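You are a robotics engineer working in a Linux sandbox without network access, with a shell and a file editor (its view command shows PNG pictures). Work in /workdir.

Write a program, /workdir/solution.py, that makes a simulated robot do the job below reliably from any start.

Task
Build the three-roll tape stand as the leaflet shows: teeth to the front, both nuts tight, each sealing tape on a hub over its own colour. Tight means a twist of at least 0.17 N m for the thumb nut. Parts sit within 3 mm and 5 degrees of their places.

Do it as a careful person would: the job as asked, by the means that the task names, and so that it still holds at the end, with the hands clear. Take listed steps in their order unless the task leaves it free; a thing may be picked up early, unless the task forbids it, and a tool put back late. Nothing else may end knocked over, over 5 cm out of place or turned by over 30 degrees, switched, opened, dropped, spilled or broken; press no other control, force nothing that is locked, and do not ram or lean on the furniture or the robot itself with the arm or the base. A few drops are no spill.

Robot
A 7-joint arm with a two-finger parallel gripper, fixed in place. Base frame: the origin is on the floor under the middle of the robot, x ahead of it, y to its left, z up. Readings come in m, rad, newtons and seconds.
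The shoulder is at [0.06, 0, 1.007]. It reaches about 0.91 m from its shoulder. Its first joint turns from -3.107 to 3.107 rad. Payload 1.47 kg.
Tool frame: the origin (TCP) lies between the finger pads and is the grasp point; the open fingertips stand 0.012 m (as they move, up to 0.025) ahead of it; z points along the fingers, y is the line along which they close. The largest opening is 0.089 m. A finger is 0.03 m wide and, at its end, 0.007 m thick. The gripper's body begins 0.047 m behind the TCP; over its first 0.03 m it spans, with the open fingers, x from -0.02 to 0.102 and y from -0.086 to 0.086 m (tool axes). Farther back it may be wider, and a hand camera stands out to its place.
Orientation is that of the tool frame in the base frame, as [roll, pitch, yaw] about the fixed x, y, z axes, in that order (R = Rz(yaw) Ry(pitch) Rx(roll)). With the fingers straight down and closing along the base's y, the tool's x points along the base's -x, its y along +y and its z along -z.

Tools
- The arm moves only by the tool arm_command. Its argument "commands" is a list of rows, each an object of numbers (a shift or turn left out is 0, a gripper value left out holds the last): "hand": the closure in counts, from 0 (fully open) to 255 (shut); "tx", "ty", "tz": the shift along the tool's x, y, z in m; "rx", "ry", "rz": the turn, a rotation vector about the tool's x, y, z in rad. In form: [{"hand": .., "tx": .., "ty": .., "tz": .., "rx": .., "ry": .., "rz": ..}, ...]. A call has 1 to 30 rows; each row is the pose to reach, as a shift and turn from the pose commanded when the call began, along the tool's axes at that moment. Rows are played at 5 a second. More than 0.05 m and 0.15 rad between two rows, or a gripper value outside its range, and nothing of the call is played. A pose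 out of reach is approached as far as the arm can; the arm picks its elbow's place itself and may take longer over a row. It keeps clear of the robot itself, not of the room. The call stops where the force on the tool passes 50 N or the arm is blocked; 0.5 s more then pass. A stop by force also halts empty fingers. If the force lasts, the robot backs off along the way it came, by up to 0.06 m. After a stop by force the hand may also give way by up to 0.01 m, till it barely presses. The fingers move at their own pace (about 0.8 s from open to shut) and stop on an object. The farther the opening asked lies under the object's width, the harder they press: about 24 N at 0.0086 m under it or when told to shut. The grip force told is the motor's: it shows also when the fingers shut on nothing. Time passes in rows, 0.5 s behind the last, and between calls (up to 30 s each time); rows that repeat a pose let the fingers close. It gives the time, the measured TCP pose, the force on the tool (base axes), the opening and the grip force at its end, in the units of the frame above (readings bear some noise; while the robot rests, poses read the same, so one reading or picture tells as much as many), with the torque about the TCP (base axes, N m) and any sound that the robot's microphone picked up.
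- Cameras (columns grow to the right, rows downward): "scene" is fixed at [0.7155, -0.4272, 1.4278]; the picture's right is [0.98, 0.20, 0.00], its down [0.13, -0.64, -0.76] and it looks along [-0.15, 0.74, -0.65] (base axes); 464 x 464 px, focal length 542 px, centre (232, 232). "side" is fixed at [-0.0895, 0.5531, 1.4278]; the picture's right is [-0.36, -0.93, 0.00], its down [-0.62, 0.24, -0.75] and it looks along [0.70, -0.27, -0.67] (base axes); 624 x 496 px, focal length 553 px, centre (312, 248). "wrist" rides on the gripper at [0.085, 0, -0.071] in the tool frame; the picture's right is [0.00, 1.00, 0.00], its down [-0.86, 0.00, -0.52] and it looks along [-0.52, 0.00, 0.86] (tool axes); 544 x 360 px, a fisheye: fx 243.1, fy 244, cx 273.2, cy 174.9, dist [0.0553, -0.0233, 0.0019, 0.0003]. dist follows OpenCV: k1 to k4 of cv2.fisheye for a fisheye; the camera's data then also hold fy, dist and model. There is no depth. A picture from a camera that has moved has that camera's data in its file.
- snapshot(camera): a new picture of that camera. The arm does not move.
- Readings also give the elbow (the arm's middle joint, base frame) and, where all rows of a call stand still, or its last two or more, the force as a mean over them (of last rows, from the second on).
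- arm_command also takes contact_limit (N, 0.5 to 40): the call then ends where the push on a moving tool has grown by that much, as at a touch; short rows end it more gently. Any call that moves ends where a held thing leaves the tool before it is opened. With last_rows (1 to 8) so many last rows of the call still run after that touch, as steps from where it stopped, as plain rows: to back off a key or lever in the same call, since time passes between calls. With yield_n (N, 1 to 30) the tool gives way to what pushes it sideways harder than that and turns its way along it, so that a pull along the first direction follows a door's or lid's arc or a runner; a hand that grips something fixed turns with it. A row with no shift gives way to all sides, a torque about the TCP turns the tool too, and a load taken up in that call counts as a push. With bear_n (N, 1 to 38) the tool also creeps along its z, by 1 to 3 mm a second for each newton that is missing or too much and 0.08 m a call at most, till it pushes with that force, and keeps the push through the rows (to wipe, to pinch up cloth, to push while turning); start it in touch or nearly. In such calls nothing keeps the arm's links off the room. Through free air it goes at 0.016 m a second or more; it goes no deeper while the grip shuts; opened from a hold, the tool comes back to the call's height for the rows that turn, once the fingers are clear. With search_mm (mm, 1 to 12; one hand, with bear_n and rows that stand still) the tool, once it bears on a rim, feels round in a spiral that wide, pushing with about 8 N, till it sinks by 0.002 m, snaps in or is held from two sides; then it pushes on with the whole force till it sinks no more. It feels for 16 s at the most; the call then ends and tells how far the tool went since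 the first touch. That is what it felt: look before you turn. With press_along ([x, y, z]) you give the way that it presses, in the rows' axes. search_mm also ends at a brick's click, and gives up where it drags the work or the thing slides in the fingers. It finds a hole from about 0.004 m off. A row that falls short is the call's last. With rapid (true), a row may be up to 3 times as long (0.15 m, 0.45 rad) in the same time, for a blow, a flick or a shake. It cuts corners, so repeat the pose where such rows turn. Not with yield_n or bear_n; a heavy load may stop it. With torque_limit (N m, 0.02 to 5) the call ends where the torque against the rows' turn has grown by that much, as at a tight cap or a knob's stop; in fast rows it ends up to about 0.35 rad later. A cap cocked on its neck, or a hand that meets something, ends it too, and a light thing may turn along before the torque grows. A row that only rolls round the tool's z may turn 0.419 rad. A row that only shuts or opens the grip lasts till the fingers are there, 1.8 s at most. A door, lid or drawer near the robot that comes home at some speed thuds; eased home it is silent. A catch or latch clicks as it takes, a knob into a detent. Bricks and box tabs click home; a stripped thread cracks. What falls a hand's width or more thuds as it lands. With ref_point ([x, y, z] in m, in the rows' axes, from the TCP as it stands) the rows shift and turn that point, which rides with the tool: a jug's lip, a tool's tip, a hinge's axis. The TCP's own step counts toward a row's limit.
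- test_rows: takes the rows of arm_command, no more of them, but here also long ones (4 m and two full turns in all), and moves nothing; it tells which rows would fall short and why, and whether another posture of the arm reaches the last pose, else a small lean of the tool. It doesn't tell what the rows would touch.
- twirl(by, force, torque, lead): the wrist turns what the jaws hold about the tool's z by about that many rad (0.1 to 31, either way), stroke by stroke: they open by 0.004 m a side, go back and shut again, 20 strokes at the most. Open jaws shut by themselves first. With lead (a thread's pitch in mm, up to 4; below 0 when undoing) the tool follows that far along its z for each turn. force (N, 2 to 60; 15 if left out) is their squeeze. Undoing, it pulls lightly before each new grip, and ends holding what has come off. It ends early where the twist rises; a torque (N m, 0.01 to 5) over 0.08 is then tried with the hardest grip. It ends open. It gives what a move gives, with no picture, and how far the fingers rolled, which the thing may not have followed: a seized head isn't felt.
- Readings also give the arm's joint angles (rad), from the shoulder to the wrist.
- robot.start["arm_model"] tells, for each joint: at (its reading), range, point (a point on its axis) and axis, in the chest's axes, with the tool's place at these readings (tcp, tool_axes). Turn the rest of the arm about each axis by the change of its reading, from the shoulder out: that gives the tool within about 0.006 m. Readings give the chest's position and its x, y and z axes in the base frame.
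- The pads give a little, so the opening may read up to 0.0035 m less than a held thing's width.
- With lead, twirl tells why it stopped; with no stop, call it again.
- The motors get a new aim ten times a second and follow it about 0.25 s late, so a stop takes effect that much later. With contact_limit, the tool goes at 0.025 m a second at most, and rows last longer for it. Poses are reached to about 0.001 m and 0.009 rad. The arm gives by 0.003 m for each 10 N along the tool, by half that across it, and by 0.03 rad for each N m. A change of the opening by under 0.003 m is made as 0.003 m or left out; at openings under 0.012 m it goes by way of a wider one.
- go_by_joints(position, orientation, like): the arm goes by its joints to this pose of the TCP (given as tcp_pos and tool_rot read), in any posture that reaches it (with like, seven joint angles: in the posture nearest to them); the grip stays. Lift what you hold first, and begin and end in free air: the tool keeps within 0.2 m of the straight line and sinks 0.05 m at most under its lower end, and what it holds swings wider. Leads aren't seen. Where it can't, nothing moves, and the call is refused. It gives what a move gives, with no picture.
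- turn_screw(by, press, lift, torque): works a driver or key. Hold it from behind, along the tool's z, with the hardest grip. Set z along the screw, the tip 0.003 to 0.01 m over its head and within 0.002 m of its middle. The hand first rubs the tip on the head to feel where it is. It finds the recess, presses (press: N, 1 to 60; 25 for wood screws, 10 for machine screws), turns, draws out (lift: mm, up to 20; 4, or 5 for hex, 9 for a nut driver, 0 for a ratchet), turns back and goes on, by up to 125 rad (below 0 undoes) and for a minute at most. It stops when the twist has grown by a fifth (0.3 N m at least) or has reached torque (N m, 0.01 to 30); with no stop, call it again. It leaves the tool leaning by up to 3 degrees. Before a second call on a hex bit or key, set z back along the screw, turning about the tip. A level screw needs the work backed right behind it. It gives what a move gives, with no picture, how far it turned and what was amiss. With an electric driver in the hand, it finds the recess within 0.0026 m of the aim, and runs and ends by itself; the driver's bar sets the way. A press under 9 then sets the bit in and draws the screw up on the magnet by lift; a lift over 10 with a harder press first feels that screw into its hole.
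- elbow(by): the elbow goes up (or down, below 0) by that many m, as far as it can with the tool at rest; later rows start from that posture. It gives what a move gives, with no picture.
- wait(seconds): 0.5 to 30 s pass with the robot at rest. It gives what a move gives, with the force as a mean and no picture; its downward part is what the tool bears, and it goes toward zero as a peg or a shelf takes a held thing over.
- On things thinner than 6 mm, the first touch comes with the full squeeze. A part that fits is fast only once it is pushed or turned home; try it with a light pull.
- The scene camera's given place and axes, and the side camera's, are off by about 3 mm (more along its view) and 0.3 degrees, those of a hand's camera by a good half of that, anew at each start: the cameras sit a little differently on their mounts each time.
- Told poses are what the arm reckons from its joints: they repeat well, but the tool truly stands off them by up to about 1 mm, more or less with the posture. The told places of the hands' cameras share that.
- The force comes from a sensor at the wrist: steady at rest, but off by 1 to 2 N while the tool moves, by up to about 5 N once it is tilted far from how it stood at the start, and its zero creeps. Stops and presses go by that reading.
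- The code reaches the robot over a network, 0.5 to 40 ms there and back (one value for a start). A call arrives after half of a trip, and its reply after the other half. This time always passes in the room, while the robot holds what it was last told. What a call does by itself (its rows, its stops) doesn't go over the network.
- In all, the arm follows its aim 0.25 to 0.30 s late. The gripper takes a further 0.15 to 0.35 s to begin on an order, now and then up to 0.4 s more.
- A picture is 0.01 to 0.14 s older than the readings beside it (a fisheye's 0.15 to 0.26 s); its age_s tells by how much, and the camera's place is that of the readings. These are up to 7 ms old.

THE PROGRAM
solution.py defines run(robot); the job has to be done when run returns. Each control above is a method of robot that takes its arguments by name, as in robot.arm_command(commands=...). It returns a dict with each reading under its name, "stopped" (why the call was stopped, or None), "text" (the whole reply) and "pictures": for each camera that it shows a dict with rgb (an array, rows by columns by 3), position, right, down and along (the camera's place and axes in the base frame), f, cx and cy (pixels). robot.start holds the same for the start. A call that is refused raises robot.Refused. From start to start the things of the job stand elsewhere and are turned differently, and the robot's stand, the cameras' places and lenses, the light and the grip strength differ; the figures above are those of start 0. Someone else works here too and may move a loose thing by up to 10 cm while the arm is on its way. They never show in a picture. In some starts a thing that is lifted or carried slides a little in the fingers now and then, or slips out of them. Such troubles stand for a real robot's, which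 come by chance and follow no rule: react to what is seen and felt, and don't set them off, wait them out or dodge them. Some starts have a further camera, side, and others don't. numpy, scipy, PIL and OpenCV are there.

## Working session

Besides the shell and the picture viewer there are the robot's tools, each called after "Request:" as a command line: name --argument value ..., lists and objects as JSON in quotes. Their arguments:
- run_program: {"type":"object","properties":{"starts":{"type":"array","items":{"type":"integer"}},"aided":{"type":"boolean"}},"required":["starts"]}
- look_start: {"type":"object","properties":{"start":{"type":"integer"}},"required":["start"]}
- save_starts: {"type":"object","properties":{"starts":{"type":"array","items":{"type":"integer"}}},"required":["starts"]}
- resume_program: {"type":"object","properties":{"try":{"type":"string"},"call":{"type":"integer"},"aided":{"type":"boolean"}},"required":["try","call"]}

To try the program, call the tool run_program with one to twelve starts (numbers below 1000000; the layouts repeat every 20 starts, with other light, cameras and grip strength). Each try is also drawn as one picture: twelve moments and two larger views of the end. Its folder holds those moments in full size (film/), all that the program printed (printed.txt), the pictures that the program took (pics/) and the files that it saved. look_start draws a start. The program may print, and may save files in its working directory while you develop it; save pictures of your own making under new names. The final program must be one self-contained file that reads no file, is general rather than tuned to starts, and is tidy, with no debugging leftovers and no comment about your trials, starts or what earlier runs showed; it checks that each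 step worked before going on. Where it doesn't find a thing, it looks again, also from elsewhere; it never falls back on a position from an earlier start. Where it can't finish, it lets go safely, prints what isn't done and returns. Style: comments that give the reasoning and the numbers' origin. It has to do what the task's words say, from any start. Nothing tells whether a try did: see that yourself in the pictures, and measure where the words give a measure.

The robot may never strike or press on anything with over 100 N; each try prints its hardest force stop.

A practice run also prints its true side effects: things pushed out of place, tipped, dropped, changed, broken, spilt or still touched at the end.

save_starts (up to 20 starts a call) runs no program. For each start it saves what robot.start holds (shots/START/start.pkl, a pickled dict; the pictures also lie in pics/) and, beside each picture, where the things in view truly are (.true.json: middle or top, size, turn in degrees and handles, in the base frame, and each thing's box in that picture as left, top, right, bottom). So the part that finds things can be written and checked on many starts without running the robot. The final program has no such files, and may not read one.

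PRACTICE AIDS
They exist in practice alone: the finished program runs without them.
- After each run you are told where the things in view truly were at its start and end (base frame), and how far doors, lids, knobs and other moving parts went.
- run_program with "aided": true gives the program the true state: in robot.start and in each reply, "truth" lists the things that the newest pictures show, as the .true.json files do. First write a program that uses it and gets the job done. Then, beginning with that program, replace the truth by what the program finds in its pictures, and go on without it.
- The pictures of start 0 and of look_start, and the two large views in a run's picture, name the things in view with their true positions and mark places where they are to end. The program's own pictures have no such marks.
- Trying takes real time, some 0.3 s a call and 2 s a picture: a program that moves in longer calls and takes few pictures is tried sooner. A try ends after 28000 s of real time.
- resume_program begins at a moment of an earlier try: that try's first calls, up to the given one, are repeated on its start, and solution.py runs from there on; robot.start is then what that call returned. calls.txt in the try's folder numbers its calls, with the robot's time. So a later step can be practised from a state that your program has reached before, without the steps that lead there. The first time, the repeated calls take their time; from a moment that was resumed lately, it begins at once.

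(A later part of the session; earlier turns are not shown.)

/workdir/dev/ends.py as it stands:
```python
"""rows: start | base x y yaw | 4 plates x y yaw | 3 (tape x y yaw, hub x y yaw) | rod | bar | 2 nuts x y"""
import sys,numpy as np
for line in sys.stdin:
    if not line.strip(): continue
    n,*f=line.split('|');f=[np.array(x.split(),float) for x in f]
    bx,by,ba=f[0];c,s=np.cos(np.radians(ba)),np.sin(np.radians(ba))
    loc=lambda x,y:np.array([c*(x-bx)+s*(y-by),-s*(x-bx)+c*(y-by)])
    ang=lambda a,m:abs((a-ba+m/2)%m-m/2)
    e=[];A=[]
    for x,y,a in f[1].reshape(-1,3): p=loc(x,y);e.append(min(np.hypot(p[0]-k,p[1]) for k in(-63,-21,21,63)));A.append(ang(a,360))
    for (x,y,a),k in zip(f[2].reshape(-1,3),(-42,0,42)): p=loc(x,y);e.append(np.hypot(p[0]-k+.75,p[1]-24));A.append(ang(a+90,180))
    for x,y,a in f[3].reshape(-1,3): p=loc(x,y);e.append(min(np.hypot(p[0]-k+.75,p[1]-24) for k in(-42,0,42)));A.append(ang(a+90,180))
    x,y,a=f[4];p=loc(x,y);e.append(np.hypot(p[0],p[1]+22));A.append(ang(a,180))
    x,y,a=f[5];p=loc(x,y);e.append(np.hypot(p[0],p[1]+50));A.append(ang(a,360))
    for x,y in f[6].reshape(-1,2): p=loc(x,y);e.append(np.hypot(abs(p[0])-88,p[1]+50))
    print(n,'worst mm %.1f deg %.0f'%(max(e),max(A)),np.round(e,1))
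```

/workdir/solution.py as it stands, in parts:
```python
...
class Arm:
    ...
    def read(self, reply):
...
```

View /workdir/runs/048_start30147/film.png

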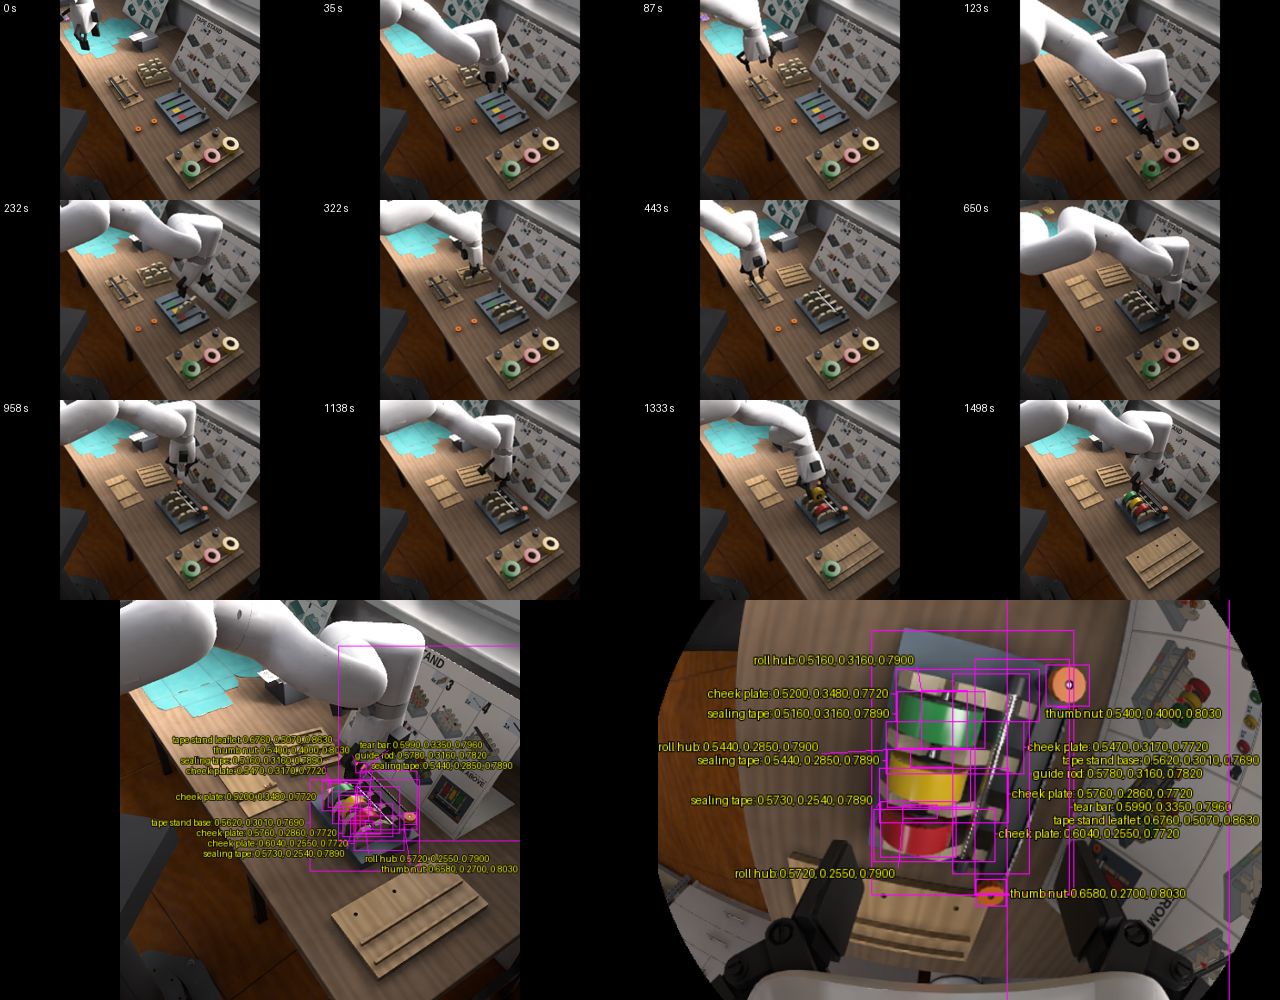

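Request:
run_program --starts '[41012,41033,41054,41075,41096,41117,41138,41159,573317,688403,712948,845561]' --aided false

```text
start 41012: the program ran to its end; ended at 1226 s after 699 calls; force stops 0; side effects: none; picture: runs/049_start41012/film.png
truly, at the start (base frame, m): tape stand base middle [0.5, 0.292, 0.769], turned 159.0 degrees; cheek plate middle [0.28, 0.545, 0.764], turned -49.0 degrees; cheek plate middle [0.304, 0.518, 0.764], turned -49.0 degrees; cheek plate middle [0.327, 0.491, 0.764], turned 131.0 degrees; cheek plate middle [0.351, 0.464, 0.764], turned -49.0 degrees; sealing tape middle [0.62, 0.03, 0.767], turned -50.0 degrees; roll hub middle [0.504, 0.029, 0.756], turned -50.0 degrees; sealing tape middle [0.689, 0.087, 0.767], turned -50.0 degrees; roll hub middle [0.573, 0.087, 0.756], turned -50.0 degrees; sealing tape middle [0.551, -0.028, 0.767], turned -50.0 degrees; roll hub middle [0.642, 0.144, 0.756], turned -50.0 degrees; guide rod middle [0.212, 0.416, 0.75], turned -49.0 degrees; tear bar middle [0.175, 0.384, 0.754], turned -49.0 degrees; thumb nut middle [0.293, 0.225, 0.737], turned 117.0 degrees; thumb nut middle [0.421, 0.171, 0.737], turned 76.0 degrees; roll holder middle [0.602, 0.051, 0.742], turned -50.0 degrees
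truly, at the end (base frame, m): tape stand base middle [0.5, 0.292, 0.769], turned 159.0 degrees; cheek plate middle [0.559, 0.27, 0.772], turned 160.0 degrees; cheek plate middle [0.52, 0.285, 0.772], turned 159.0 degrees; cheek plate middle [0.48, 0.299, 0.772], turned 159.0 degrees; cheek plate middle [0.441, 0.314, 0.772], turned 159.0 degrees; sealing tape middle [0.532, 0.254, 0.789], turned 69.0 degrees; roll hub middle [0.452, 0.284, 0.79], turned -112.0 degrees; sealing tape middle [0.493, 0.269, 0.789], turned 69.0 degrees; roll hub middle [0.531, 0.255, 0.79], turned -111.0 degrees; sealing tape middle [0.454, 0.284, 0.789], turned -111.0 degrees; roll hub middle [0.491, 0.269, 0.79], turned -110.0 degrees; guide rod middle [0.506, 0.313, 0.782], turned -20.0 degrees; tear bar middle [0.518, 0.339, 0.796], turned 159.0 degrees; thumb nut middle [0.435, 0.37, 0.803], turned -176.0 degrees; thumb nut middle [0.6, 0.308, 0.803], turned 26.0 degrees; tape stand leaflet middle [0.659, 0.479, 0.863], turned -48.0 degrees
The tape stand is built.

start 41033: the program ran to its end; ended at 1312 s after 754 calls; force stops 0; side effects: none; picture: runs/049_start41033/film.png
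truly, at the start (base frame, m): tape stand base middle [0.543, 0.347, 0.769], turned 44.0 degrees; cheek plate middle [0.307, 0.552, 0.764], turned -20.0 degrees; cheek plate middle [0.341, 0.54, 0.764], turned -20.0 degrees; cheek plate middle [0.375, 0.528, 0.764], turned 160.0 degrees; cheek plate middle [0.408, 0.515, 0.764], turned -20.0 degrees; sealing tape middle [0.686, 0.096, 0.767], turned -48.0 degrees; roll hub middle [0.569, 0.091, 0.756], turned -48.0 degrees; sealing tape middle [0.752, 0.157, 0.767], turned -48.0 degrees; roll hub middle [0.636, 0.151, 0.756], turned -48.0 degrees; sealing tape middle [0.619, 0.036, 0.767], turned -48.0 degrees; roll hub middle [0.702, 0.212, 0.756], turned -48.0 degrees; guide rod middle [0.226, 0.454, 0.75], turned -42.0 degrees; tear bar middle [0.193, 0.417, 0.754], turned -42.0 degrees; thumb nut middle [0.349, 0.35, 0.737], turned 171.0 degrees; thumb nut middle [0.436, 0.247, 0.737], turned 105.0 degrees; bar holder middle [0.207, 0.433, 0.74], turned -42.0 degrees
truly, at the end (base frame, m): tape stand base middle [0.541, 0.317, 0.769], turned 94.0 degrees; cheek plate middle [0.545, 0.254, 0.772], turned 94.0 degrees; cheek plate middle [0.542, 0.297, 0.772], turned 94.0 degrees; cheek plate middle [0.539, 0.338, 0.772], turned 94.0 degrees; cheek plate middle [0.536, 0.38, 0.772], turned 94.0 degrees; sealing tape middle [0.52, 0.274, 0.789], turned 5.0 degrees; roll hub middle [0.514, 0.357, 0.79], turned -176.0 degrees; sealing tape middle [0.516, 0.315, 0.789], turned 4.0 degrees; roll hub middle [0.52, 0.274, 0.79], turned -176.0 degrees; sealing tape middle [0.514, 0.356, 0.789], turned 4.0 degrees; roll hub middle [0.516, 0.316, 0.79], turned 4.0 degrees; guide rod middle [0.563, 0.318, 0.782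], turned 94.0 degrees; tear bar middle [0.591, 0.321, 0.796], turned 94.0 degrees; thumb nut middle [0.585, 0.409, 0.803], turned 99.0 degrees; thumb nut middle [0.597, 0.233, 0.803], turned 105.0 degrees; roll holder middle [0.667, 0.117, 0.742], turned -48.0 degrees
Trying again: the arm was stopped: stopped in row 3: the held thing left the tool; the commanded pose is now the measured one
Trying again: the thumb nut is not where it was
The tape stand is built.

start 41054: the program ran to its end; ended at 1176 s after 688 calls; force stops 0; side effects: none; picture: runs/049_start41054/film.png
truly, at the start (base frame, m): tape stand base middle [0.568, 0.231, 0.769], turned -55.0 degrees; cheek plate middle [0.414, 0.479, 0.764], turned -38.0 degrees; cheek plate middle [0.442, 0.457, 0.764], turned -38.0 degrees; cheek plate middle [0.47, 0.434, 0.764], turned 142.0 degrees; cheek plate middle [0.498, 0.412, 0.764], turned -38.0 degrees; sealing tape middle [0.764, 0.083, 0.767], turned -46.0 degrees; roll hub middle [0.648, 0.074, 0.756], turned -46.0 degrees; sealing tape middle [0.829, 0.146, 0.767], turned -46.0 degrees; roll hub middle [0.712, 0.137, 0.756], turned -46.0 degrees; sealing tape middle [0.699, 0.021, 0.767], turned -46.0 degrees; roll hub middle [0.777, 0.199, 0.756], turned -46.0 degrees; guide rod middle [0.324, 0.371, 0.75], turned -54.0 degrees; tear bar middle [0.284, 0.342, 0.754], turned -54.0 degrees; thumb nut middle [0.491, 0.076, 0.737], turned 58.0 degrees; thumb nut middle [0.55, 0.061, 0.737], turned -45.0 degrees; cheek holder middle [0.456, 0.446, 0.737], turned -38.0 degrees
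truly, at the end (base frame, m): tape stand base middle [0.568, 0.231, 0.769], turned -55.0 degrees; cheek plate middle [0.532, 0.283, 0.772], turned -55.0 degrees; cheek plate middle [0.556, 0.248, 0.772], turned -55.0 degrees; cheek plate middle [0.58, 0.214, 0.772], turned -55.0 degrees; cheek plate middle [0.603, 0.18, 0.772], turned -55.0 degrees; sealing tape middle [0.563, 0.279, 0.789], turned 35.0 degrees; roll hub middle [0.612, 0.21, 0.79], turned 34.0 degrees; sealing tape middle [0.588, 0.245, 0.789], turned -145.0 degrees; roll hub middle [0.564, 0.279, 0.79], turned -145.0 degrees; sealing tape middle [0.611, 0.21, 0.789], turned -145.0 degrees; roll hub middle [0.589, 0.244, 0.79], turned -145.0 degrees; guide rod middle [0.55, 0.218, 0.782], turned 125.0 degrees; tear bar middle [0.526, 0.202, 0.796], turned -55.0 degrees; thumb nut middle [0.476, 0.274, 0.803], turned 19.0 degrees; thumb nut middle [0.577, 0.13, 0.803], turned -123.0 degrees; roll holder middle [0.744, 0.103, 0.742], turned -46.0 degrees
The tape stand is built.

start 41075: the program ran to its end; ended at 1315 s after 757 calls; force stops 0; side effects: none; picture: runs/049_start41075/film.png
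truly, at the start (base frame, m): tape stand base middle [0.531, 0.341, 0.769], turned 61.0 degrees; cheek plate middle [0.337, 0.544, 0.764], turned -26.0 degrees; cheek plate middle [0.369, 0.528, 0.764], turned -26.0 degrees; cheek plate middle [0.401, 0.512, 0.764], turned 154.0 degrees; cheek plate middle [0.433, 0.496, 0.764], turned -26.0 degrees; sealing tape middle [0.673, 0.138, 0.767], turned -57.0 degrees; roll hub middle [0.557, 0.15, 0.756], turned -57.0 degrees; sealing tape middle [0.748, 0.188, 0.767], turned -57.0 degrees; roll hub middle [0.632, 0.2, 0.756], turned -57.0 degrees; sealing tape middle [0.598, 0.088, 0.767], turned -57.0 degrees; roll hub middle [0.707, 0.249, 0.756], turned -57.0 degrees; guide rod middle [0.269, 0.433, 0.75], turned -46.0 degrees; tear bar middle [0.233, 0.399, 0.754], turned -46.0 degrees; thumb nut middle [0.359, 0.23, 0.737], turned -144.0 degrees; thumb nut middle [0.379, 0.168, 0.737], turned -101.0 degrees; bar holder middle [0.249, 0.414, 0.74], turned -46.0 degrees
truly, at the end (base frame, m): tape stand base middle [0.521, 0.326, 0.769], turned 111.0 degrees; cheek plate middle [0.544, 0.268, 0.772], turned 111.0 degrees; cheek plate middle [0.528, 0.306, 0.772], turned 112.0 degrees; cheek plate middle [0.513, 0.346, 0.772], turned 111.0 degrees; cheek plate middle [0.499, 0.385, 0.772], turned 112.0 degrees; sealing tape middle [0.514, 0.277, 0.789], turned 22.0 degrees; roll hub middle [0.483, 0.357, 0.79], turned 21.0 degrees; sealing tape middle [0.499, 0.317, 0.789], turned -158.0 degrees; roll hub middle [0.514, 0.278, 0.79], turned -158.0 degrees; sealing tape middle [0.483, 0.357, 0.789], turned 21.0 degrees; roll hub middle [0.499, 0.318, 0.79], turned -158.0 degrees; guide rod middle [0.541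, 0.335, 0.782], turned -69.0 degrees; tear bar middle [0.568, 0.345, 0.796], turned 111.0 degrees; thumb nut middle [0.6, 0.262, 0.803], turned -75.0 degrees; thumb nut middle [0.536, 0.426, 0.803], turned 60.0 degrees; roll holder middle [0.657, 0.161, 0.742], turned -57.0 degrees
Trying again: the arm was stopped: stopped in row 3: the held thing left the tool; the commanded pose is now the measured one
Trying again: the arm was stopped: stopped in row 3: the held thing left the tool; the commanded pose is now the measured one
The tape stand is built.

start 41096: the program ran to its end; ended at 1264 s after 695 calls; force stops 0; side effects: none; picture: runs/049_start41096/film.png
truly, at the start (base frame, m): tape stand base middle [0.431, 0.325, 0.769], turned -39.0 degrees; cheek plate middle [0.305, 0.564, 0.764], turned -45.0 degrees; cheek plate middle [0.33, 0.539, 0.764], turned -45.0 degrees; cheek plate middle [0.356, 0.513, 0.764], turned 135.0 degrees; cheek plate middle [0.381, 0.488, 0.764], turned -45.0 degrees; sealing tape middle [0.626, 0.088, 0.767], turned -43.0 degrees; roll hub middle [0.511, 0.072, 0.756], turned -43.0 degrees; sealing tape middle [0.687, 0.155, 0.767], turned -43.0 degrees; roll hub middle [0.572, 0.139, 0.756], turned -43.0 degrees; sealing tape middle [0.565, 0.022, 0.767], turned -43.0 degrees; roll hub middle [0.633, 0.205, 0.756], turned -43.0 degrees; guide rod middle [0.204, 0.437, 0.75], turned -51.0 degrees; tear bar middle [0.166, 0.406, 0.754], turned -51.0 degrees; thumb nut middle [0.29, 0.244, 0.737], turned -136.0 degrees; thumb nut middle [0.41, 0.13, 0.737], turned 34.0 degrees; bar holder middle [0.183, 0.42, 0.74], turned -51.0 degrees
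truly, at the end (base frame, m): tape stand base middle [0.43, 0.324, 0.769], turned -40.0 degrees; cheek plate middle [0.382, 0.364, 0.772], turned -40.0 degrees; cheek plate middle [0.414, 0.338, 0.772], turned -40.0 degrees; cheek plate middle [0.446, 0.31, 0.772], turned -40.0 degrees; cheek plate middle [0.478, 0.283, 0.772], turned -40.0 degrees; sealing tape middle [0.412, 0.37, 0.789], turned 47.0 degrees; roll hub middle [0.478, 0.316, 0.79], turned -130.0 degrees; sealing tape middle [0.445, 0.343, 0.789], turned -130.0 degrees; roll hub middle [0.414, 0.369, 0.79], turned 51.0 degrees; sealing tape middle [0.478, 0.316, 0.789], turned 50.0 degrees; roll hub middle [0.445, 0.343, 0.79], turned 49.0 degrees; guide rod middle [0.416, 0.307, 0.782], turned -40.0 degrees; tear bar middle [0.398, 0.286, 0.796], turned -40.0 degrees; thumb nut middle [0.33, 0.342, 0.803], turned 118.0 degrees; thumb nut middle [0.466, 0.229, 0.803], turned -156.0 degrees; tape stand leaflet middle [0.682, 0.385, 0.863], turned -47.0 degrees
The tape stand is built.

start 41117: the program ran to its end; ended at 1241 s after 693 calls; force stops 0; side effects: none; picture: runs/049_start41117/film.png
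truly, at the start (base frame, m): tape stand base middle [0.523, 0.294, 0.769], turned -39.0 degrees; cheek plate middle [0.329, 0.546, 0.764], turned -52.0 degrees; cheek plate middle [0.351, 0.517, 0.764], turned -52.0 degrees; cheek plate middle [0.373, 0.489, 0.764], turned 128.0 degrees; cheek plate middle [0.395, 0.46, 0.764], turned -52.0 degrees; sealing tape middle [0.704, 0.098, 0.767], turned -50.0 degrees; roll hub middle [0.588, 0.096, 0.756], turned -50.0 degrees; sealing tape middle [0.773, 0.157, 0.767], turned -50.0 degrees; roll hub middle [0.656, 0.155, 0.756], turned -50.0 degrees; sealing tape middle [0.636, 0.04, 0.767], turned -50.0 degrees; roll hub middle [0.725, 0.213, 0.756], turned -50.0 degrees; guide rod middle [0.239, 0.405, 0.75], turned -42.0 degrees; tear bar middle [0.206, 0.369, 0.754], turned -42.0 degrees; thumb nut middle [0.353, 0.232, 0.737], turned -159.0 degrees; thumb nut middle [0.474, 0.151, 0.737], turned -26.0 degrees; roll holder middle [0.686, 0.12, 0.742], turned -50.0 degrees
truly, at the end (base frame, m): tape stand base middle [0.522, 0.293, 0.769], turned -39.0 degrees; cheek plate middle [0.474, 0.333, 0.772], turned -39.0 degrees; cheek plate middle [0.506, 0.307, 0.772], turned -39.0 degrees; cheek plate middle [0.539, 0.28, 0.772], turned -39.0 degrees; cheek plate middle [0.572, 0.254, 0.772], turned -39.0 degrees; sealing tape middle [0.506, 0.339, 0.789], turned -129.0 degrees; roll hub middle [0.571, 0.286, 0.79], turned 51.0 degrees; sealing tape middle [0.538, 0.312, 0.789], turned -129.0 degrees; roll hub middle [0.506, 0.339, 0.79], turned -129.0 degrees; sealing tape middle [0.571, 0.285, 0.789], turned -129.0 degrees; roll hub middle [0.538, 0.312, 0.79], turned -129.0 degrees; guide rod middle [0.508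, 0.277, 0.782], turned -39.0 degrees; tear bar middle [0.491, 0.255, 0.796], turned -39.0 degrees; thumb nut middle [0.559, 0.199, 0.803], turned 55.0 degrees; thumb nut middle [0.423, 0.31, 0.803], turned -88.0 degrees; tape stand leaflet middle [0.707, 0.471, 0.863], turned -46.0 degrees
The tape stand is built.

start 41138: the program ran to its end; ended at 1276 s after 737 calls; force stops 0; side effects: none; picture: runs/049_start41138/film.png
truly, at the start (base frame, m): tape stand base middle [0.503, -0.195, 0.769], turned 29.0 degrees; cheek plate middle [0.518, 0.127, 0.764], turned -79.0 degrees; cheek plate middle [0.525, 0.091, 0.764], turned -79.0 degrees; cheek plate middle [0.532, 0.056, 0.764], turned 101.0 degrees; cheek plate middle [0.539, 0.021, 0.764], turned -79.0 degrees; sealing tape middle [0.439, -0.478, 0.767], turned -85.0 degrees; roll hub middle [0.342, -0.412, 0.756], turned -85.0 degrees; sealing tape middle [0.528, -0.469, 0.767], turned -85.0 degrees; roll hub middle [0.432, -0.404, 0.756], turned -85.0 degrees; sealing tape middle [0.349, -0.486, 0.767], turned -85.0 degrees; roll hub middle [0.522, -0.396, 0.756], turned -85.0 degrees; guide rod middle [0.379, 0.098, 0.75], turned -95.0 degrees; tear bar middle [0.33, 0.103, 0.754], turned -95.0 degrees; thumb nut middle [0.292, -0.216, 0.737], turned -66.0 degrees; thumb nut middle [0.322, -0.162, 0.737], turned -59.0 degrees; tape stand leaflet middle [0.793, -0.277, 0.863], turned -93.0 degrees
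truly, at the end (base frame, m): tape stand base middle [0.503, -0.195, 0.769], turned 28.0 degrees; cheek plate middle [0.448, -0.225, 0.772], turned 28.0 degrees; cheek plate middle [0.484, -0.205, 0.772], turned 28.0 degrees; cheek plate middle [0.521, -0.185, 0.772], turned 29.0 degrees; cheek plate middle [0.559, -0.166, 0.772], turned 28.0 degrees; sealing tape middle [0.455, -0.194, 0.789], turned 118.0 degrees; roll hub middle [0.528, -0.154, 0.79], turned -62.0 degrees; sealing tape middle [0.49, -0.174, 0.789], turned -62.0 degrees; roll hub middle [0.455, -0.194, 0.79], turned 118.0 degrees; sealing tape middle [0.528, -0.155, 0.789], turned 118.0 degrees; roll hub middle [0.492, -0.173, 0.79], turned -62.0 degrees; guide rod middle [0.514, -0.214, 0.782], turned 28.0 degrees; tear bar middle [0.526, -0.24, 0.796], turned 28.0 degrees; thumb nut middle [0.604, -0.198, 0.803], turned 7.0 degrees; thumb nut middle [0.449, -0.281, 0.803], turned -66.0 degrees; tape stand leaflet middle [0.793, -0.277, 0.863], turned -93.0 degrees
truly, parts that move: teal mailer right inner wall turns from 90 (shut) to 0 (open) degrees: 0 at the start, 0 to 0 on the way, 0 at the end
The tape stand is built.

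start 41159: the program ran to its end; ended at 1220 s after 688 calls; force stops 0; side effects: none; picture: runs/049_start41159/film.png
truly, at the start (base frame, m): tape stand base middle [0.561, 0.335, 0.769], turned -64.0 degrees; cheek plate middle [0.335, 0.611, 0.764], turned -29.0 degrees; cheek plate middle [0.366, 0.593, 0.764], turned -29.0 degrees; cheek plate middle [0.398, 0.576, 0.764], turned 151.0 degrees; cheek plate middle [0.429, 0.558, 0.764], turned -29.0 degrees; sealing tape middle [0.747, 0.162, 0.767], turned -53.0 degrees; roll hub middle [0.631, 0.166, 0.756], turned -53.0 degrees; sealing tape middle [0.819, 0.216, 0.767], turned -53.0 degrees; roll hub middle [0.702, 0.221, 0.756], turned -53.0 degrees; sealing tape middle [0.675, 0.107, 0.767], turned -53.0 degrees; roll hub middle [0.774, 0.275, 0.756], turned -53.0 degrees; guide rod middle [0.267, 0.474, 0.75], turned -30.0 degrees; tear bar middle [0.242, 0.431, 0.754], turned -30.0 degrees; thumb nut middle [0.381, 0.291, 0.737], turned -21.0 degrees; thumb nut middle [0.508, 0.144, 0.737], turned 4.0 degrees
truly, at the end (base frame, m): tape stand base middle [0.561, 0.335, 0.769], turned -64.0 degrees; cheek plate middle [0.533, 0.391, 0.772], turned -64.0 degrees; cheek plate middle [0.552, 0.354, 0.772], turned -64.0 degrees; cheek plate middle [0.571, 0.316, 0.772], turned -64.0 degrees; cheek plate middle [0.589, 0.278, 0.772], turned -64.0 degrees; sealing tape middle [0.563, 0.384, 0.789], turned 26.0 degrees; roll hub middle [0.601, 0.308, 0.79], turned 26.0 degrees; sealing tape middle [0.583, 0.346, 0.789], turned -154.0 degrees; roll hub middle [0.564, 0.384, 0.79], turned 26.0 degrees; sealing tape middle [0.601, 0.309, 0.789], turned -154.0 degrees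; roll hub middle [0.583, 0.345, 0.79], turned -154.0 degrees; guide rod middle [0.541, 0.325, 0.782], turned 116.0 degrees; tear bar middle [0.517, 0.312, 0.796], turned -64.0 degrees; thumb nut middle [0.477, 0.392, 0.803], turned 60.0 degrees; thumb nut middle [0.555, 0.233, 0.803], turned 44.0 degrees; roll holder middle [0.73, 0.184, 0.742], turned -53.0 degrees
The tape stand is built.

start 573317: the program ran to its end; ended at 1231 s after 691 calls; force stops 0; side effects: none; picture: runs/049_start573317/film.png
truly, at the start (base frame, m): tape stand base middle [0.523, 0.294, 0.769], turned -39.0 degrees; cheek plate middle [0.329, 0.546, 0.764], turned -52.0 degrees; cheek plate middle [0.351, 0.517, 0.764], turned -52.0 degrees; cheek plate middle [0.373, 0.489, 0.764], turned 128.0 degrees; cheek plate middle [0.395, 0.46, 0.764], turned -52.0 degrees; sealing tape middle [0.704, 0.098, 0.767], turned -50.0 degrees; roll hub middle [0.588, 0.096, 0.756], turned -50.0 degrees; sealing tape middle [0.773, 0.157, 0.767], turned -50.0 degrees; roll hub middle [0.656, 0.155, 0.756], turned -50.0 degrees; sealing tape middle [0.636, 0.04, 0.767], turned -50.0 degrees; roll hub middle [0.725, 0.213, 0.756], turned -50.0 degrees; guide rod middle [0.239, 0.405, 0.75], turned -42.0 degrees; tear bar middle [0.206, 0.369, 0.754], turned -42.0 degrees; thumb nut middle [0.353, 0.232, 0.737], turned -159.0 degrees; thumb nut middle [0.474, 0.151, 0.737], turned -26.0 degrees; bar holder middle [0.22, 0.385, 0.74], turned -42.0 degrees
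truly, at the end (base frame, m): tape stand base middle [0.522, 0.293, 0.769], turned -39.0 degrees; cheek plate middle [0.474, 0.333, 0.772], turned -39.0 degrees; cheek plate middle [0.506, 0.307, 0.772], turned -39.0 degrees; cheek plate middle [0.539, 0.28, 0.772], turned -39.0 degrees; cheek plate middle [0.571, 0.253, 0.772], turned -39.0 degrees; sealing tape middle [0.505, 0.339, 0.789], turned -129.0 degrees; roll hub middle [0.57, 0.285, 0.79], turned 50.0 degrees; sealing tape middle [0.538, 0.312, 0.789], turned -129.0 degrees; roll hub middle [0.506, 0.338, 0.79], turned -129.0 degrees; sealing tape middle [0.57, 0.285, 0.789], turned -129.0 degrees; roll hub middle [0.539, 0.311, 0.79], turned -129.0 degrees; guide rod middle [0.508, 0.276, 0.782], turned -39.0 degrees; tear bar middle [0.491, 0.254, 0.796], turned -39.0 degrees; thumb nut middle [0.422, 0.31, 0.803], turned -32.0 degrees; thumb nut middle [0.559, 0.199, 0.803], turned 160.0 degrees; tape stand leaflet middle [0.707, 0.471, 0.863], turned -46.0 degrees
The tape stand is built.

start 688403: the program ran to its end; ended at 1210 s after 691 calls; force stops 0; side effects: none; picture: runs/049_start688403/film.png
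truly, at the start (base frame, m): tape stand base middle [0.504, -0.159, 0.769], turned -15.0 degrees; cheek plate middle [0.531, 0.169, 0.764], turned -89.0 degrees; cheek plate middle [0.532, 0.133, 0.764], turned -89.0 degrees; cheek plate middle [0.533, 0.097, 0.764], turned 91.0 degrees; cheek plate middle [0.534, 0.061, 0.764], turned -89.0 degrees; sealing tape middle [0.43, -0.429, 0.767], turned -86.0 degrees; roll hub middle [0.335, -0.361, 0.756], turned -86.0 degrees; sealing tape middle [0.52, -0.424, 0.767], turned -86.0 degrees; roll hub middle [0.425, -0.355, 0.756], turned -86.0 degrees; sealing tape middle [0.34, -0.435, 0.767], turned -86.0 degrees; roll hub middle [0.515, -0.35, 0.756], turned -86.0 degrees; guide rod middle [0.35, 0.114, 0.75], turned -91.0 degrees; tear bar middle [0.3, 0.114, 0.754], turned -91.0 degrees; thumb nut middle [0.327, -0.151, 0.737], turned -135.0 degrees; thumb nut middle [0.297, -0.201, 0.737], turned -124.0 degrees; roll holder middle [0.428, -0.401, 0.742], turned -86.0 degrees
truly, at the end (base frame, m): tape stand base middle [0.504, -0.16, 0.769], turned -15.0 degrees; cheek plate middle [0.444, -0.143, 0.772], turned -15.0 degrees; cheek plate middle [0.484, -0.154, 0.772], turned -15.0 degrees; cheek plate middle [0.524, -0.165, 0.772], turned -15.0 degrees; cheek plate middle [0.564, -0.177, 0.772], turned -15.0 degrees; sealing tape middle [0.469, -0.125, 0.789], turned 75.0 degrees; roll hub middle [0.55, -0.148, 0.79], turned -106.0 degrees; sealing tape middle [0.51, -0.136, 0.789], turned -105.0 degrees; roll hub middle [0.47, -0.125, 0.79], turned 75.0 degrees; sealing tape middle [0.55, -0.147, 0.789], turned 75.0 degrees; roll hub middle [0.511, -0.137, 0.79], turned -105.0 degrees; guide rod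 middle [0.498, -0.181, 0.782], turned -16.0 degrees; tear bar middle [0.491, -0.208, 0.796], turned -16.0 degrees; thumb nut middle [0.575, -0.231, 0.803], turned -62.0 degrees; thumb nut middle [0.406, -0.184, 0.803], turned -98.0 degrees; tape stand leaflet middle [0.785, -0.098, 0.863], turned -84.0 degrees
truly, parts that move: teal mailer right inner wall turns from 90 (shut) to 0 (open) degrees: 0 at the start, 0 to 0 on the way, 0 at the end
The tape stand is built.

start 712948: the program ran to its end; ended at 1312 s after 759 calls; force stops 0; side effects: none; picture: runs/049_start712948/film.png
truly, at the start (base frame, m): tape stand base middle [0.693, 0.268, 0.769], turned 157.0 degrees; cheek plate middle [0.439, 0.504, 0.764], turned -49.0 degrees; cheek plate middle [0.463, 0.477, 0.764], turned -49.0 degrees; cheek plate middle [0.487, 0.45, 0.764], turned 131.0 degrees; cheek plate middle [0.51, 0.422, 0.764], turned -49.0 degrees; sealing tape middle [0.829, 0.03, 0.767], turned -52.0 degrees; roll hub middle [0.713, 0.033, 0.756], turned -52.0 degrees; sealing tape middle [0.9, 0.085, 0.767], turned -52.0 degrees; roll hub middle [0.784, 0.088, 0.756], turned -52.0 degrees; sealing tape middle [0.758, -0.025, 0.767], turned -52.0 degrees; roll hub middle [0.855, 0.143, 0.756], turned -52.0 degrees; guide rod middle [0.395, 0.353, 0.75], turned -50.0 degrees; tear bar middle [0.357, 0.321, 0.754], turned -50.0 degrees; thumb nut middle [0.5, 0.219, 0.737], turned -22.0 degrees; thumb nut middle [0.534, 0.179, 0.737], turned 141.0 degrees
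truly, at the end (base frame, m): tape stand base middle [0.637, 0.232, 0.769], turned 118.0 degrees; cheek plate middle [0.667, 0.177, 0.772], turned 118.0 degrees; cheek plate middle [0.647, 0.213, 0.772], turned 118.0 degrees; cheek plate middle [0.627, 0.251, 0.772], turned 117.0 degrees; cheek plate middle [0.608, 0.288, 0.772], turned 118.0 degrees; sealing tape middle [0.636, 0.183, 0.789], turned 28.0 degrees; roll hub middle [0.596, 0.258, 0.79], turned 27.0 degrees; sealing tape middle [0.617, 0.22, 0.789], turned 27.0 degrees; roll hub middle [0.635, 0.184, 0.79], turned -152.0 degrees; sealing tape middle [0.597, 0.257, 0.789], turned 28.0 degrees; roll hub middle [0.616, 0.221, 0.79], turned 28.0 degrees; guide rod middle [0.657, 0.241, 0.782], turned -62.0 degrees; tear bar middle [0.682, 0.254, 0.796], turned 117.0 degrees; thumb nut middle [0.641, 0.333, 0.803], turned -58.0 degrees; thumb nut middle [0.722, 0.177, 0.803], turned 119.0 degrees; roll holder middle [0.812, 0.052, 0.742], turned -52.0 degrees
The tape stand is built.

start 845561: the program ran to its end; ended at 1249 s after 694 calls; force stops 0; side effects: none; picture: runs/049_start845561/film.png
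truly, at the start (base frame, m): tape stand base middle [0.532, 0.342, 0.769], turned 149.0 degrees; cheek plate middle [0.345, 0.602, 0.764], turned -53.0 degrees; cheek plate middle [0.366, 0.573, 0.764], turned -53.0 degrees; cheek plate middle [0.388, 0.544, 0.764], turned 127.0 degrees; cheek plate middle [0.409, 0.515, 0.764], turned -53.0 degrees; sealing tape middle [0.686, 0.123, 0.767], turned -48.0 degrees; roll hub middle [0.57, 0.119, 0.756], turned -48.0 degrees; sealing tape middle [0.753, 0.183, 0.767], turned -48.0 degrees; roll hub middle [0.637, 0.179, 0.756], turned -48.0 degrees; sealing tape middle [0.619, 0.064, 0.767], turned -48.0 degrees; roll hub middle [0.704, 0.239, 0.756], turned -48.0 degrees; guide rod middle [0.253, 0.454, 0.75], turned -41.0 degrees; tear bar middle [0.221, 0.417, 0.754], turned -41.0 degrees; thumb nut middle [0.439, 0.243, 0.737], turned 179.0 degrees; thumb nut middle [0.374, 0.211, 0.737], turned -76.0 degrees; roll holder middle [0.668, 0.144, 0.742], turned -48.0 degrees
truly, at the end (base frame, m): tape stand base middle [0.532, 0.342, 0.769], turned 149.0 degrees; cheek plate middle [0.586, 0.309, 0.772], turned 149.0 degrees; cheek plate middle [0.55, 0.331, 0.772], turned 149.0 degrees; cheek plate middle [0.514, 0.353, 0.772], turned 149.0 degrees; cheek plate middle [0.478, 0.374, 0.772], turned 149.0 degrees; sealing tape middle [0.556, 0.299, 0.789], turned 60.0 degrees; roll hub middle [0.484, 0.343, 0.79], turned 58.0 degrees; sealing tape middle [0.52, 0.32, 0.789], turned 59.0 degrees; roll hub middle [0.555, 0.3, 0.79], turned 59.0 degrees; sealing tape middle [0.485, 0.342, 0.789], turned 59.0 degrees; roll hub middle [0.518, 0.321, 0.79], turned 59.0 degrees; guide rod middle [0.543, 0.36,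 0.782], turned -31.0 degrees; tear bar middle [0.558, 0.385, 0.796], turned 149.0 degrees; thumb nut middle [0.633, 0.34, 0.803], turned -143.0 degrees; thumb nut middle [0.482, 0.43, 0.803], turned 32.0 degrees; tape stand leaflet middle [0.72, 0.529, 0.863], turned -38.0 degrees
The tape stand is built.
```

```bash
cd /workdir && python dev/ends.py <<'EOF'
41012|500 292 159|559 270 160 520 285 159 480 299 159 441 314 159|532 254 69 493 269 69 454 284 -111|452 284 -112 531 255 -111 491 269 -110|506 313 -20|518 339 159|435 370 600 308
41033|541 317 94|545 254 94 542 297 94 539 338 94 536 380 94|520 274 5 516 315 4 514 356 4|514 357 -176 520 274 -176 516 316 4|563 318 94|591 321 94|585 409 597 233
41054|568 231 -55|532 283 -55 556 248 -55 580 214 -55 603 180 -55|563 279 35 588 245 -145 611 210 -145|612 210 34 564 279 -145 589 244 -145|550 218 125|526 202 -55|476 274 577 130
41075|521 326 111|544 268 111 528 306 112 513 346 111 499 385 112|514 277 22 499 317 -158 483 357 21|483 357 21 514 278 -158 499 318 -158|541 335 -69|568 345 111|600 262 536 426
41096|430 324 -40|382 364 -40 414 338 -40 446 310 -40 478 283 -40|412 370 47 445 343 -130 478 316 50|478 316 -130 414 369 51 445 343 49|416 307 -40|398 286 -40|330 342 466 229
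41117|522 293 -39|474 333 -39 506 307 -39 539 280 -39 572 254 -39|506 339 -129 538 312 -129 571 285 -129|571 286 51 506 339 -129 538 312 -129|508 277 -39|491 255 -39|559 199 423 310
41138|503 -195 28|448 -225 28 484 -205 28 521 -185 29 559 -166 28|455 -194 118 490 -174 -62 528 -155 118|528 -154 -62 455 -194 118 492 -173 -62|514 -214 28|526 -240 28|604 -198 449 -281
41159|561 335 -64|533 391 -64 552 354 -64 571 316 -64 589 278 -64|563 384 26 583 346 -154 601 309 -154|601 308 26 564 384 26 583 345 -154|541 325 116|517 312 -64|477 392 555 233
573317|522 293 -39|474 333 -39 506 307 -39 539 280 -39 571 253 -39|505 339 -129 538 312 -129 570 285 -129|570 285 50 506 338 -129 539 311 -129|508 276 -39|491 254 -39|422 310 559 199
688403|504 -160 -15|444 -143 -15 484 -154 -15 524 -165 -15 564 -177 -15|469 -125 75 510 -136 -105 550 -147 75|550 -148 -106 470 -125 75 511 -137 -105|498 -181 -16|491 -208 -16|575 -231 406 -184
712948|637 232 118|667 177 118 647 213 118 627 251 117 608 288 118|636 183 28 617 220 27 597 257 28|596 258 27 635 184 -152 616 221 28|657 241 -62|682 254 117|641 333 722 177
845561|532 342 149|586 309 149 550 331 149 514 353 149 478 374 149|556 299 60 520 320 59 485 342 59|484 343 58 555 300 59 518 321 59|543 360 -31|558 385 149|633 340 482 430
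EOF
cmp solution.py dev/main.py && cmp solution.py runs/049_start41012/solution.py && echo same; cat runs/04[89]*/printed.txt | sort | uniq -c; grep -c "left the tool" runs/04[89]*/printed.txt | grep -v ":0"
python - <<'EOF'
import glob,cv2,numpy as np
ims=[]
for d in sorted(glob.glob('/workdir/runs/049*')):
    fs=sorted(glob.glob(d+'/pics/*wrist*.png'))
    im=cv2.imread(fs[-2]) if fs else None
    if im is None: print('none',d);continue
    im=cv2.resize(im[20:300,110:430],None,fx=1.0,fy=1.0)
    cv2.putText(im,d.split('start')[1],(4,18),0,.6,(255,255,255),2);ims.append(im)
cv2.imwrite('/workdir/v/a.png',np.vstack([np.hstack(ims[i:i+4]) for i in range(0,12,4)]))
EOF
```

```text
41012 worst mm 1.9 deg 1 [0.6 0.7 0.7 0.6 0.7 1.  1.2 1.  0.8 1.1 1.9 0.3 0.8 0.9]
41033 worst mm 1.8 deg 1 [0.4 1.1 0.5 0.6 1.3 1.2 0.5 0.6 1.3 1.8 0.5 0.5 0.8 0.3]
41054 worst mm 2.2 deg 1 [0.4 0.2 0.2 1.3 0.8 0.9 1.  1.2 1.2 2.2 0.4 1.1 0.7 0.6]
41075 worst mm 1.4 deg 1 [0.9 0.7 0.6 0.6 0.5 0.3 1.4 1.4 0.5 1.3 1.2 1.1 0.8 0.2]
41096 worst mm 1.6 deg 3 [0.6 0.5 0.5 0.6 0.7 0.2 1.  1.  1.6 0.2 0.2 0.3 0.5 0.7]
41117 worst mm 2.2 deg 0 [1.  0.8 0.7 1.2 2.2 1.5 2.  1.9 2.2 1.5 1.1 1.  0.2 1. ]
41138 worst mm 1.5 deg 1 [0.8 0.5 0.6 0.7 1.  1.1 0.6 0.5 1.  1.5 0.8 1.  0.2 0.6]
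41159 worst mm 1.4 deg 0 [0.7 0.2 0.8 0.5 0.8 0.8 0.7 0.6 0.2 1.4 0.4 1.4 0.5 1.1]
573317 worst mm 2.7 deg 1 [1.  0.8 0.7 0.4 1.2 1.5 1.1 1.1 2.2 2.7 0.2 0.5 0.5 0.2]
688403 worst mm 1.6 deg 1 [1.1 0.6 0.5 1.1 0.8 0.8 0.5 0.5 1.3 1.6 0.4 0.3 1.1 1.5]
712948 worst mm 1.7 deg 1 [0.8 0.5 0.5 0.7 0.1 0.8 0.6 1.  1.3 0.9 1.4 1.7 1.2 0.9]
845561 worst mm 2.3 deg 1 [0.6 0.2 0.2 0.4 0.5 1.1 1.  0.4 1.4 2.3 0.9 0.3 0.5 0.4]
same
     24 The tape stand is built.
      2 Trying again: the arm was stopped on its way: the held thing left the tool; the commanded pose is now the measured one
      1 Trying again: the arm was stopped: stopped in row 1: the held thing left the tool; the commanded pose is now the measured one
      4 Trying again: the arm was stopped: stopped in row 3: the held thing left the tool; the commanded pose is now the measured one
      1 Trying again: the arm was stopped: stopped in row 4: the held thing left the tool; the commanded pose is now the measured one
      1 Trying again: the arm was stopped: stopped in row 5: the held thing left the tool; the commanded pose is now the measured one
      2 Trying again: the thumb nut is not where it was
runs/048_start30105/printed.txt:1
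runs/048_start30147/printed.txt:3
runs/048_start30168/printed.txt:1
runs/048_start30189/printed.txt:1
runs/049_start41033/printed.txt:1
runs/049_start41075/printed.txt:2
```

View /workdir/v/a.png

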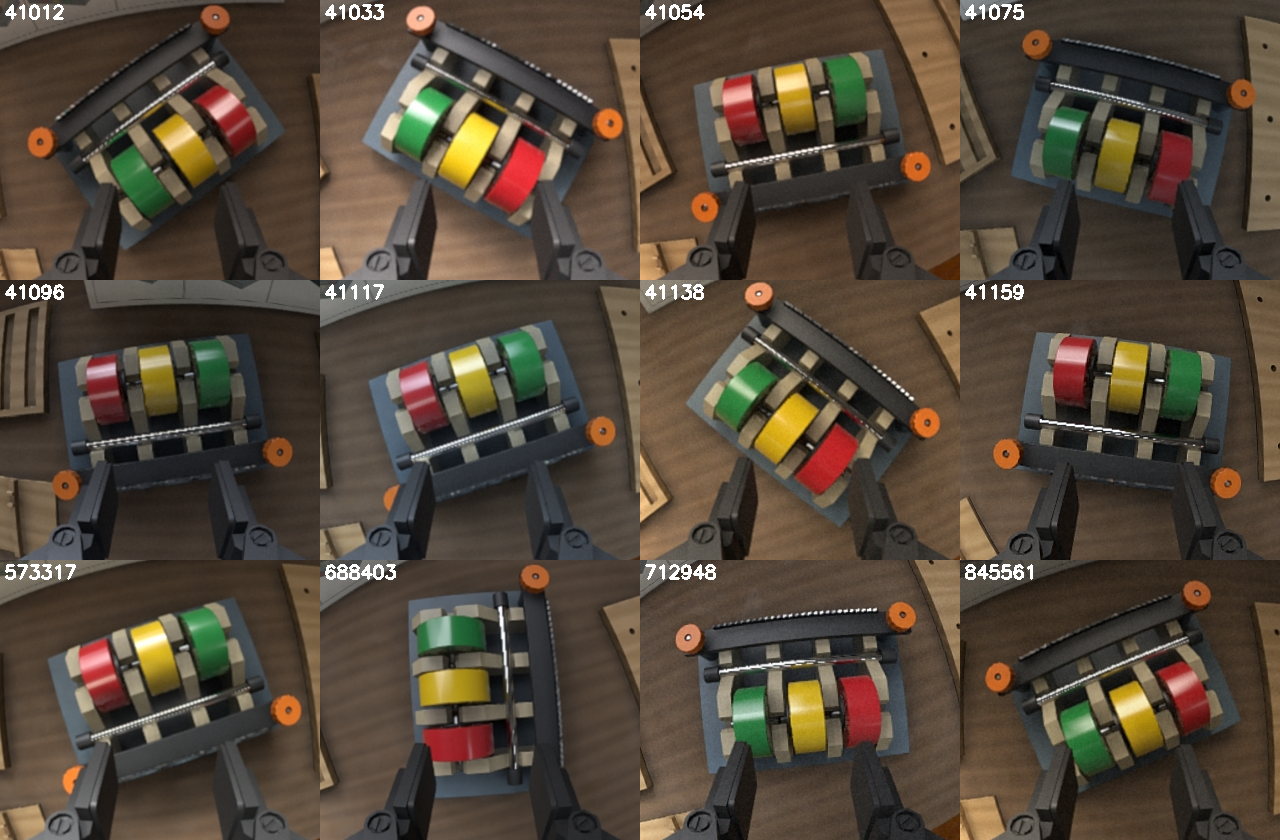

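```bash
cd /workdir && cmp solution.py old/v5.py && echo same && python3 -c "import ast;ast.parse(open('solution.py').read());print('parses')" && wc -l solution.py && grep -nE "open\(|pickle|np\.load|imread|imwrite|truth" solution.py | head; sed -n 1,40p solution.py
```

```text
same
parses
2022 solution.py
"""Builds the three-roll tape stand: plates, guide rod, tear bar, nuts, rolls on hubs.

The program keeps a model of where every part is and always does the leaflet's first missing
step. A part that was moved, slipped or did not go home is searched for and taken up again
from wherever it lies. Parts are found with the wrist camera by matching edge models, since
sunlight can bleach their colours.

Lengths are in mm throughout; only class Arm speaks metres. A pose is a 4 x 4 matrix, in the
robot's base frame unless it is said to be in a part's.
"""
import functools
import itertools
from collections import namedtuple

import cv2
import numpy as np
from scipy.spatial import ConvexHull
from scipy.spatial.transform import Rotation

X, Y, Z = np.eye(3)
DEG = np.pi / 180
SAME = np.eye(4)


class Trouble(Exception):
    """A step did not work out."""


# ---------------------------------------------------------------- poses

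def shift(x=0.0, y=0.0, z=0.0):
    pose = np.eye(4)
    pose[:3, 3] = x, y, z
    return pose


def turn(axis, angle):
    pose = np.eye(4)
    pose[:3, :3] = cv2.Rodrigues(np.asarray(axis, float) * angle)[0]
    return pose
```

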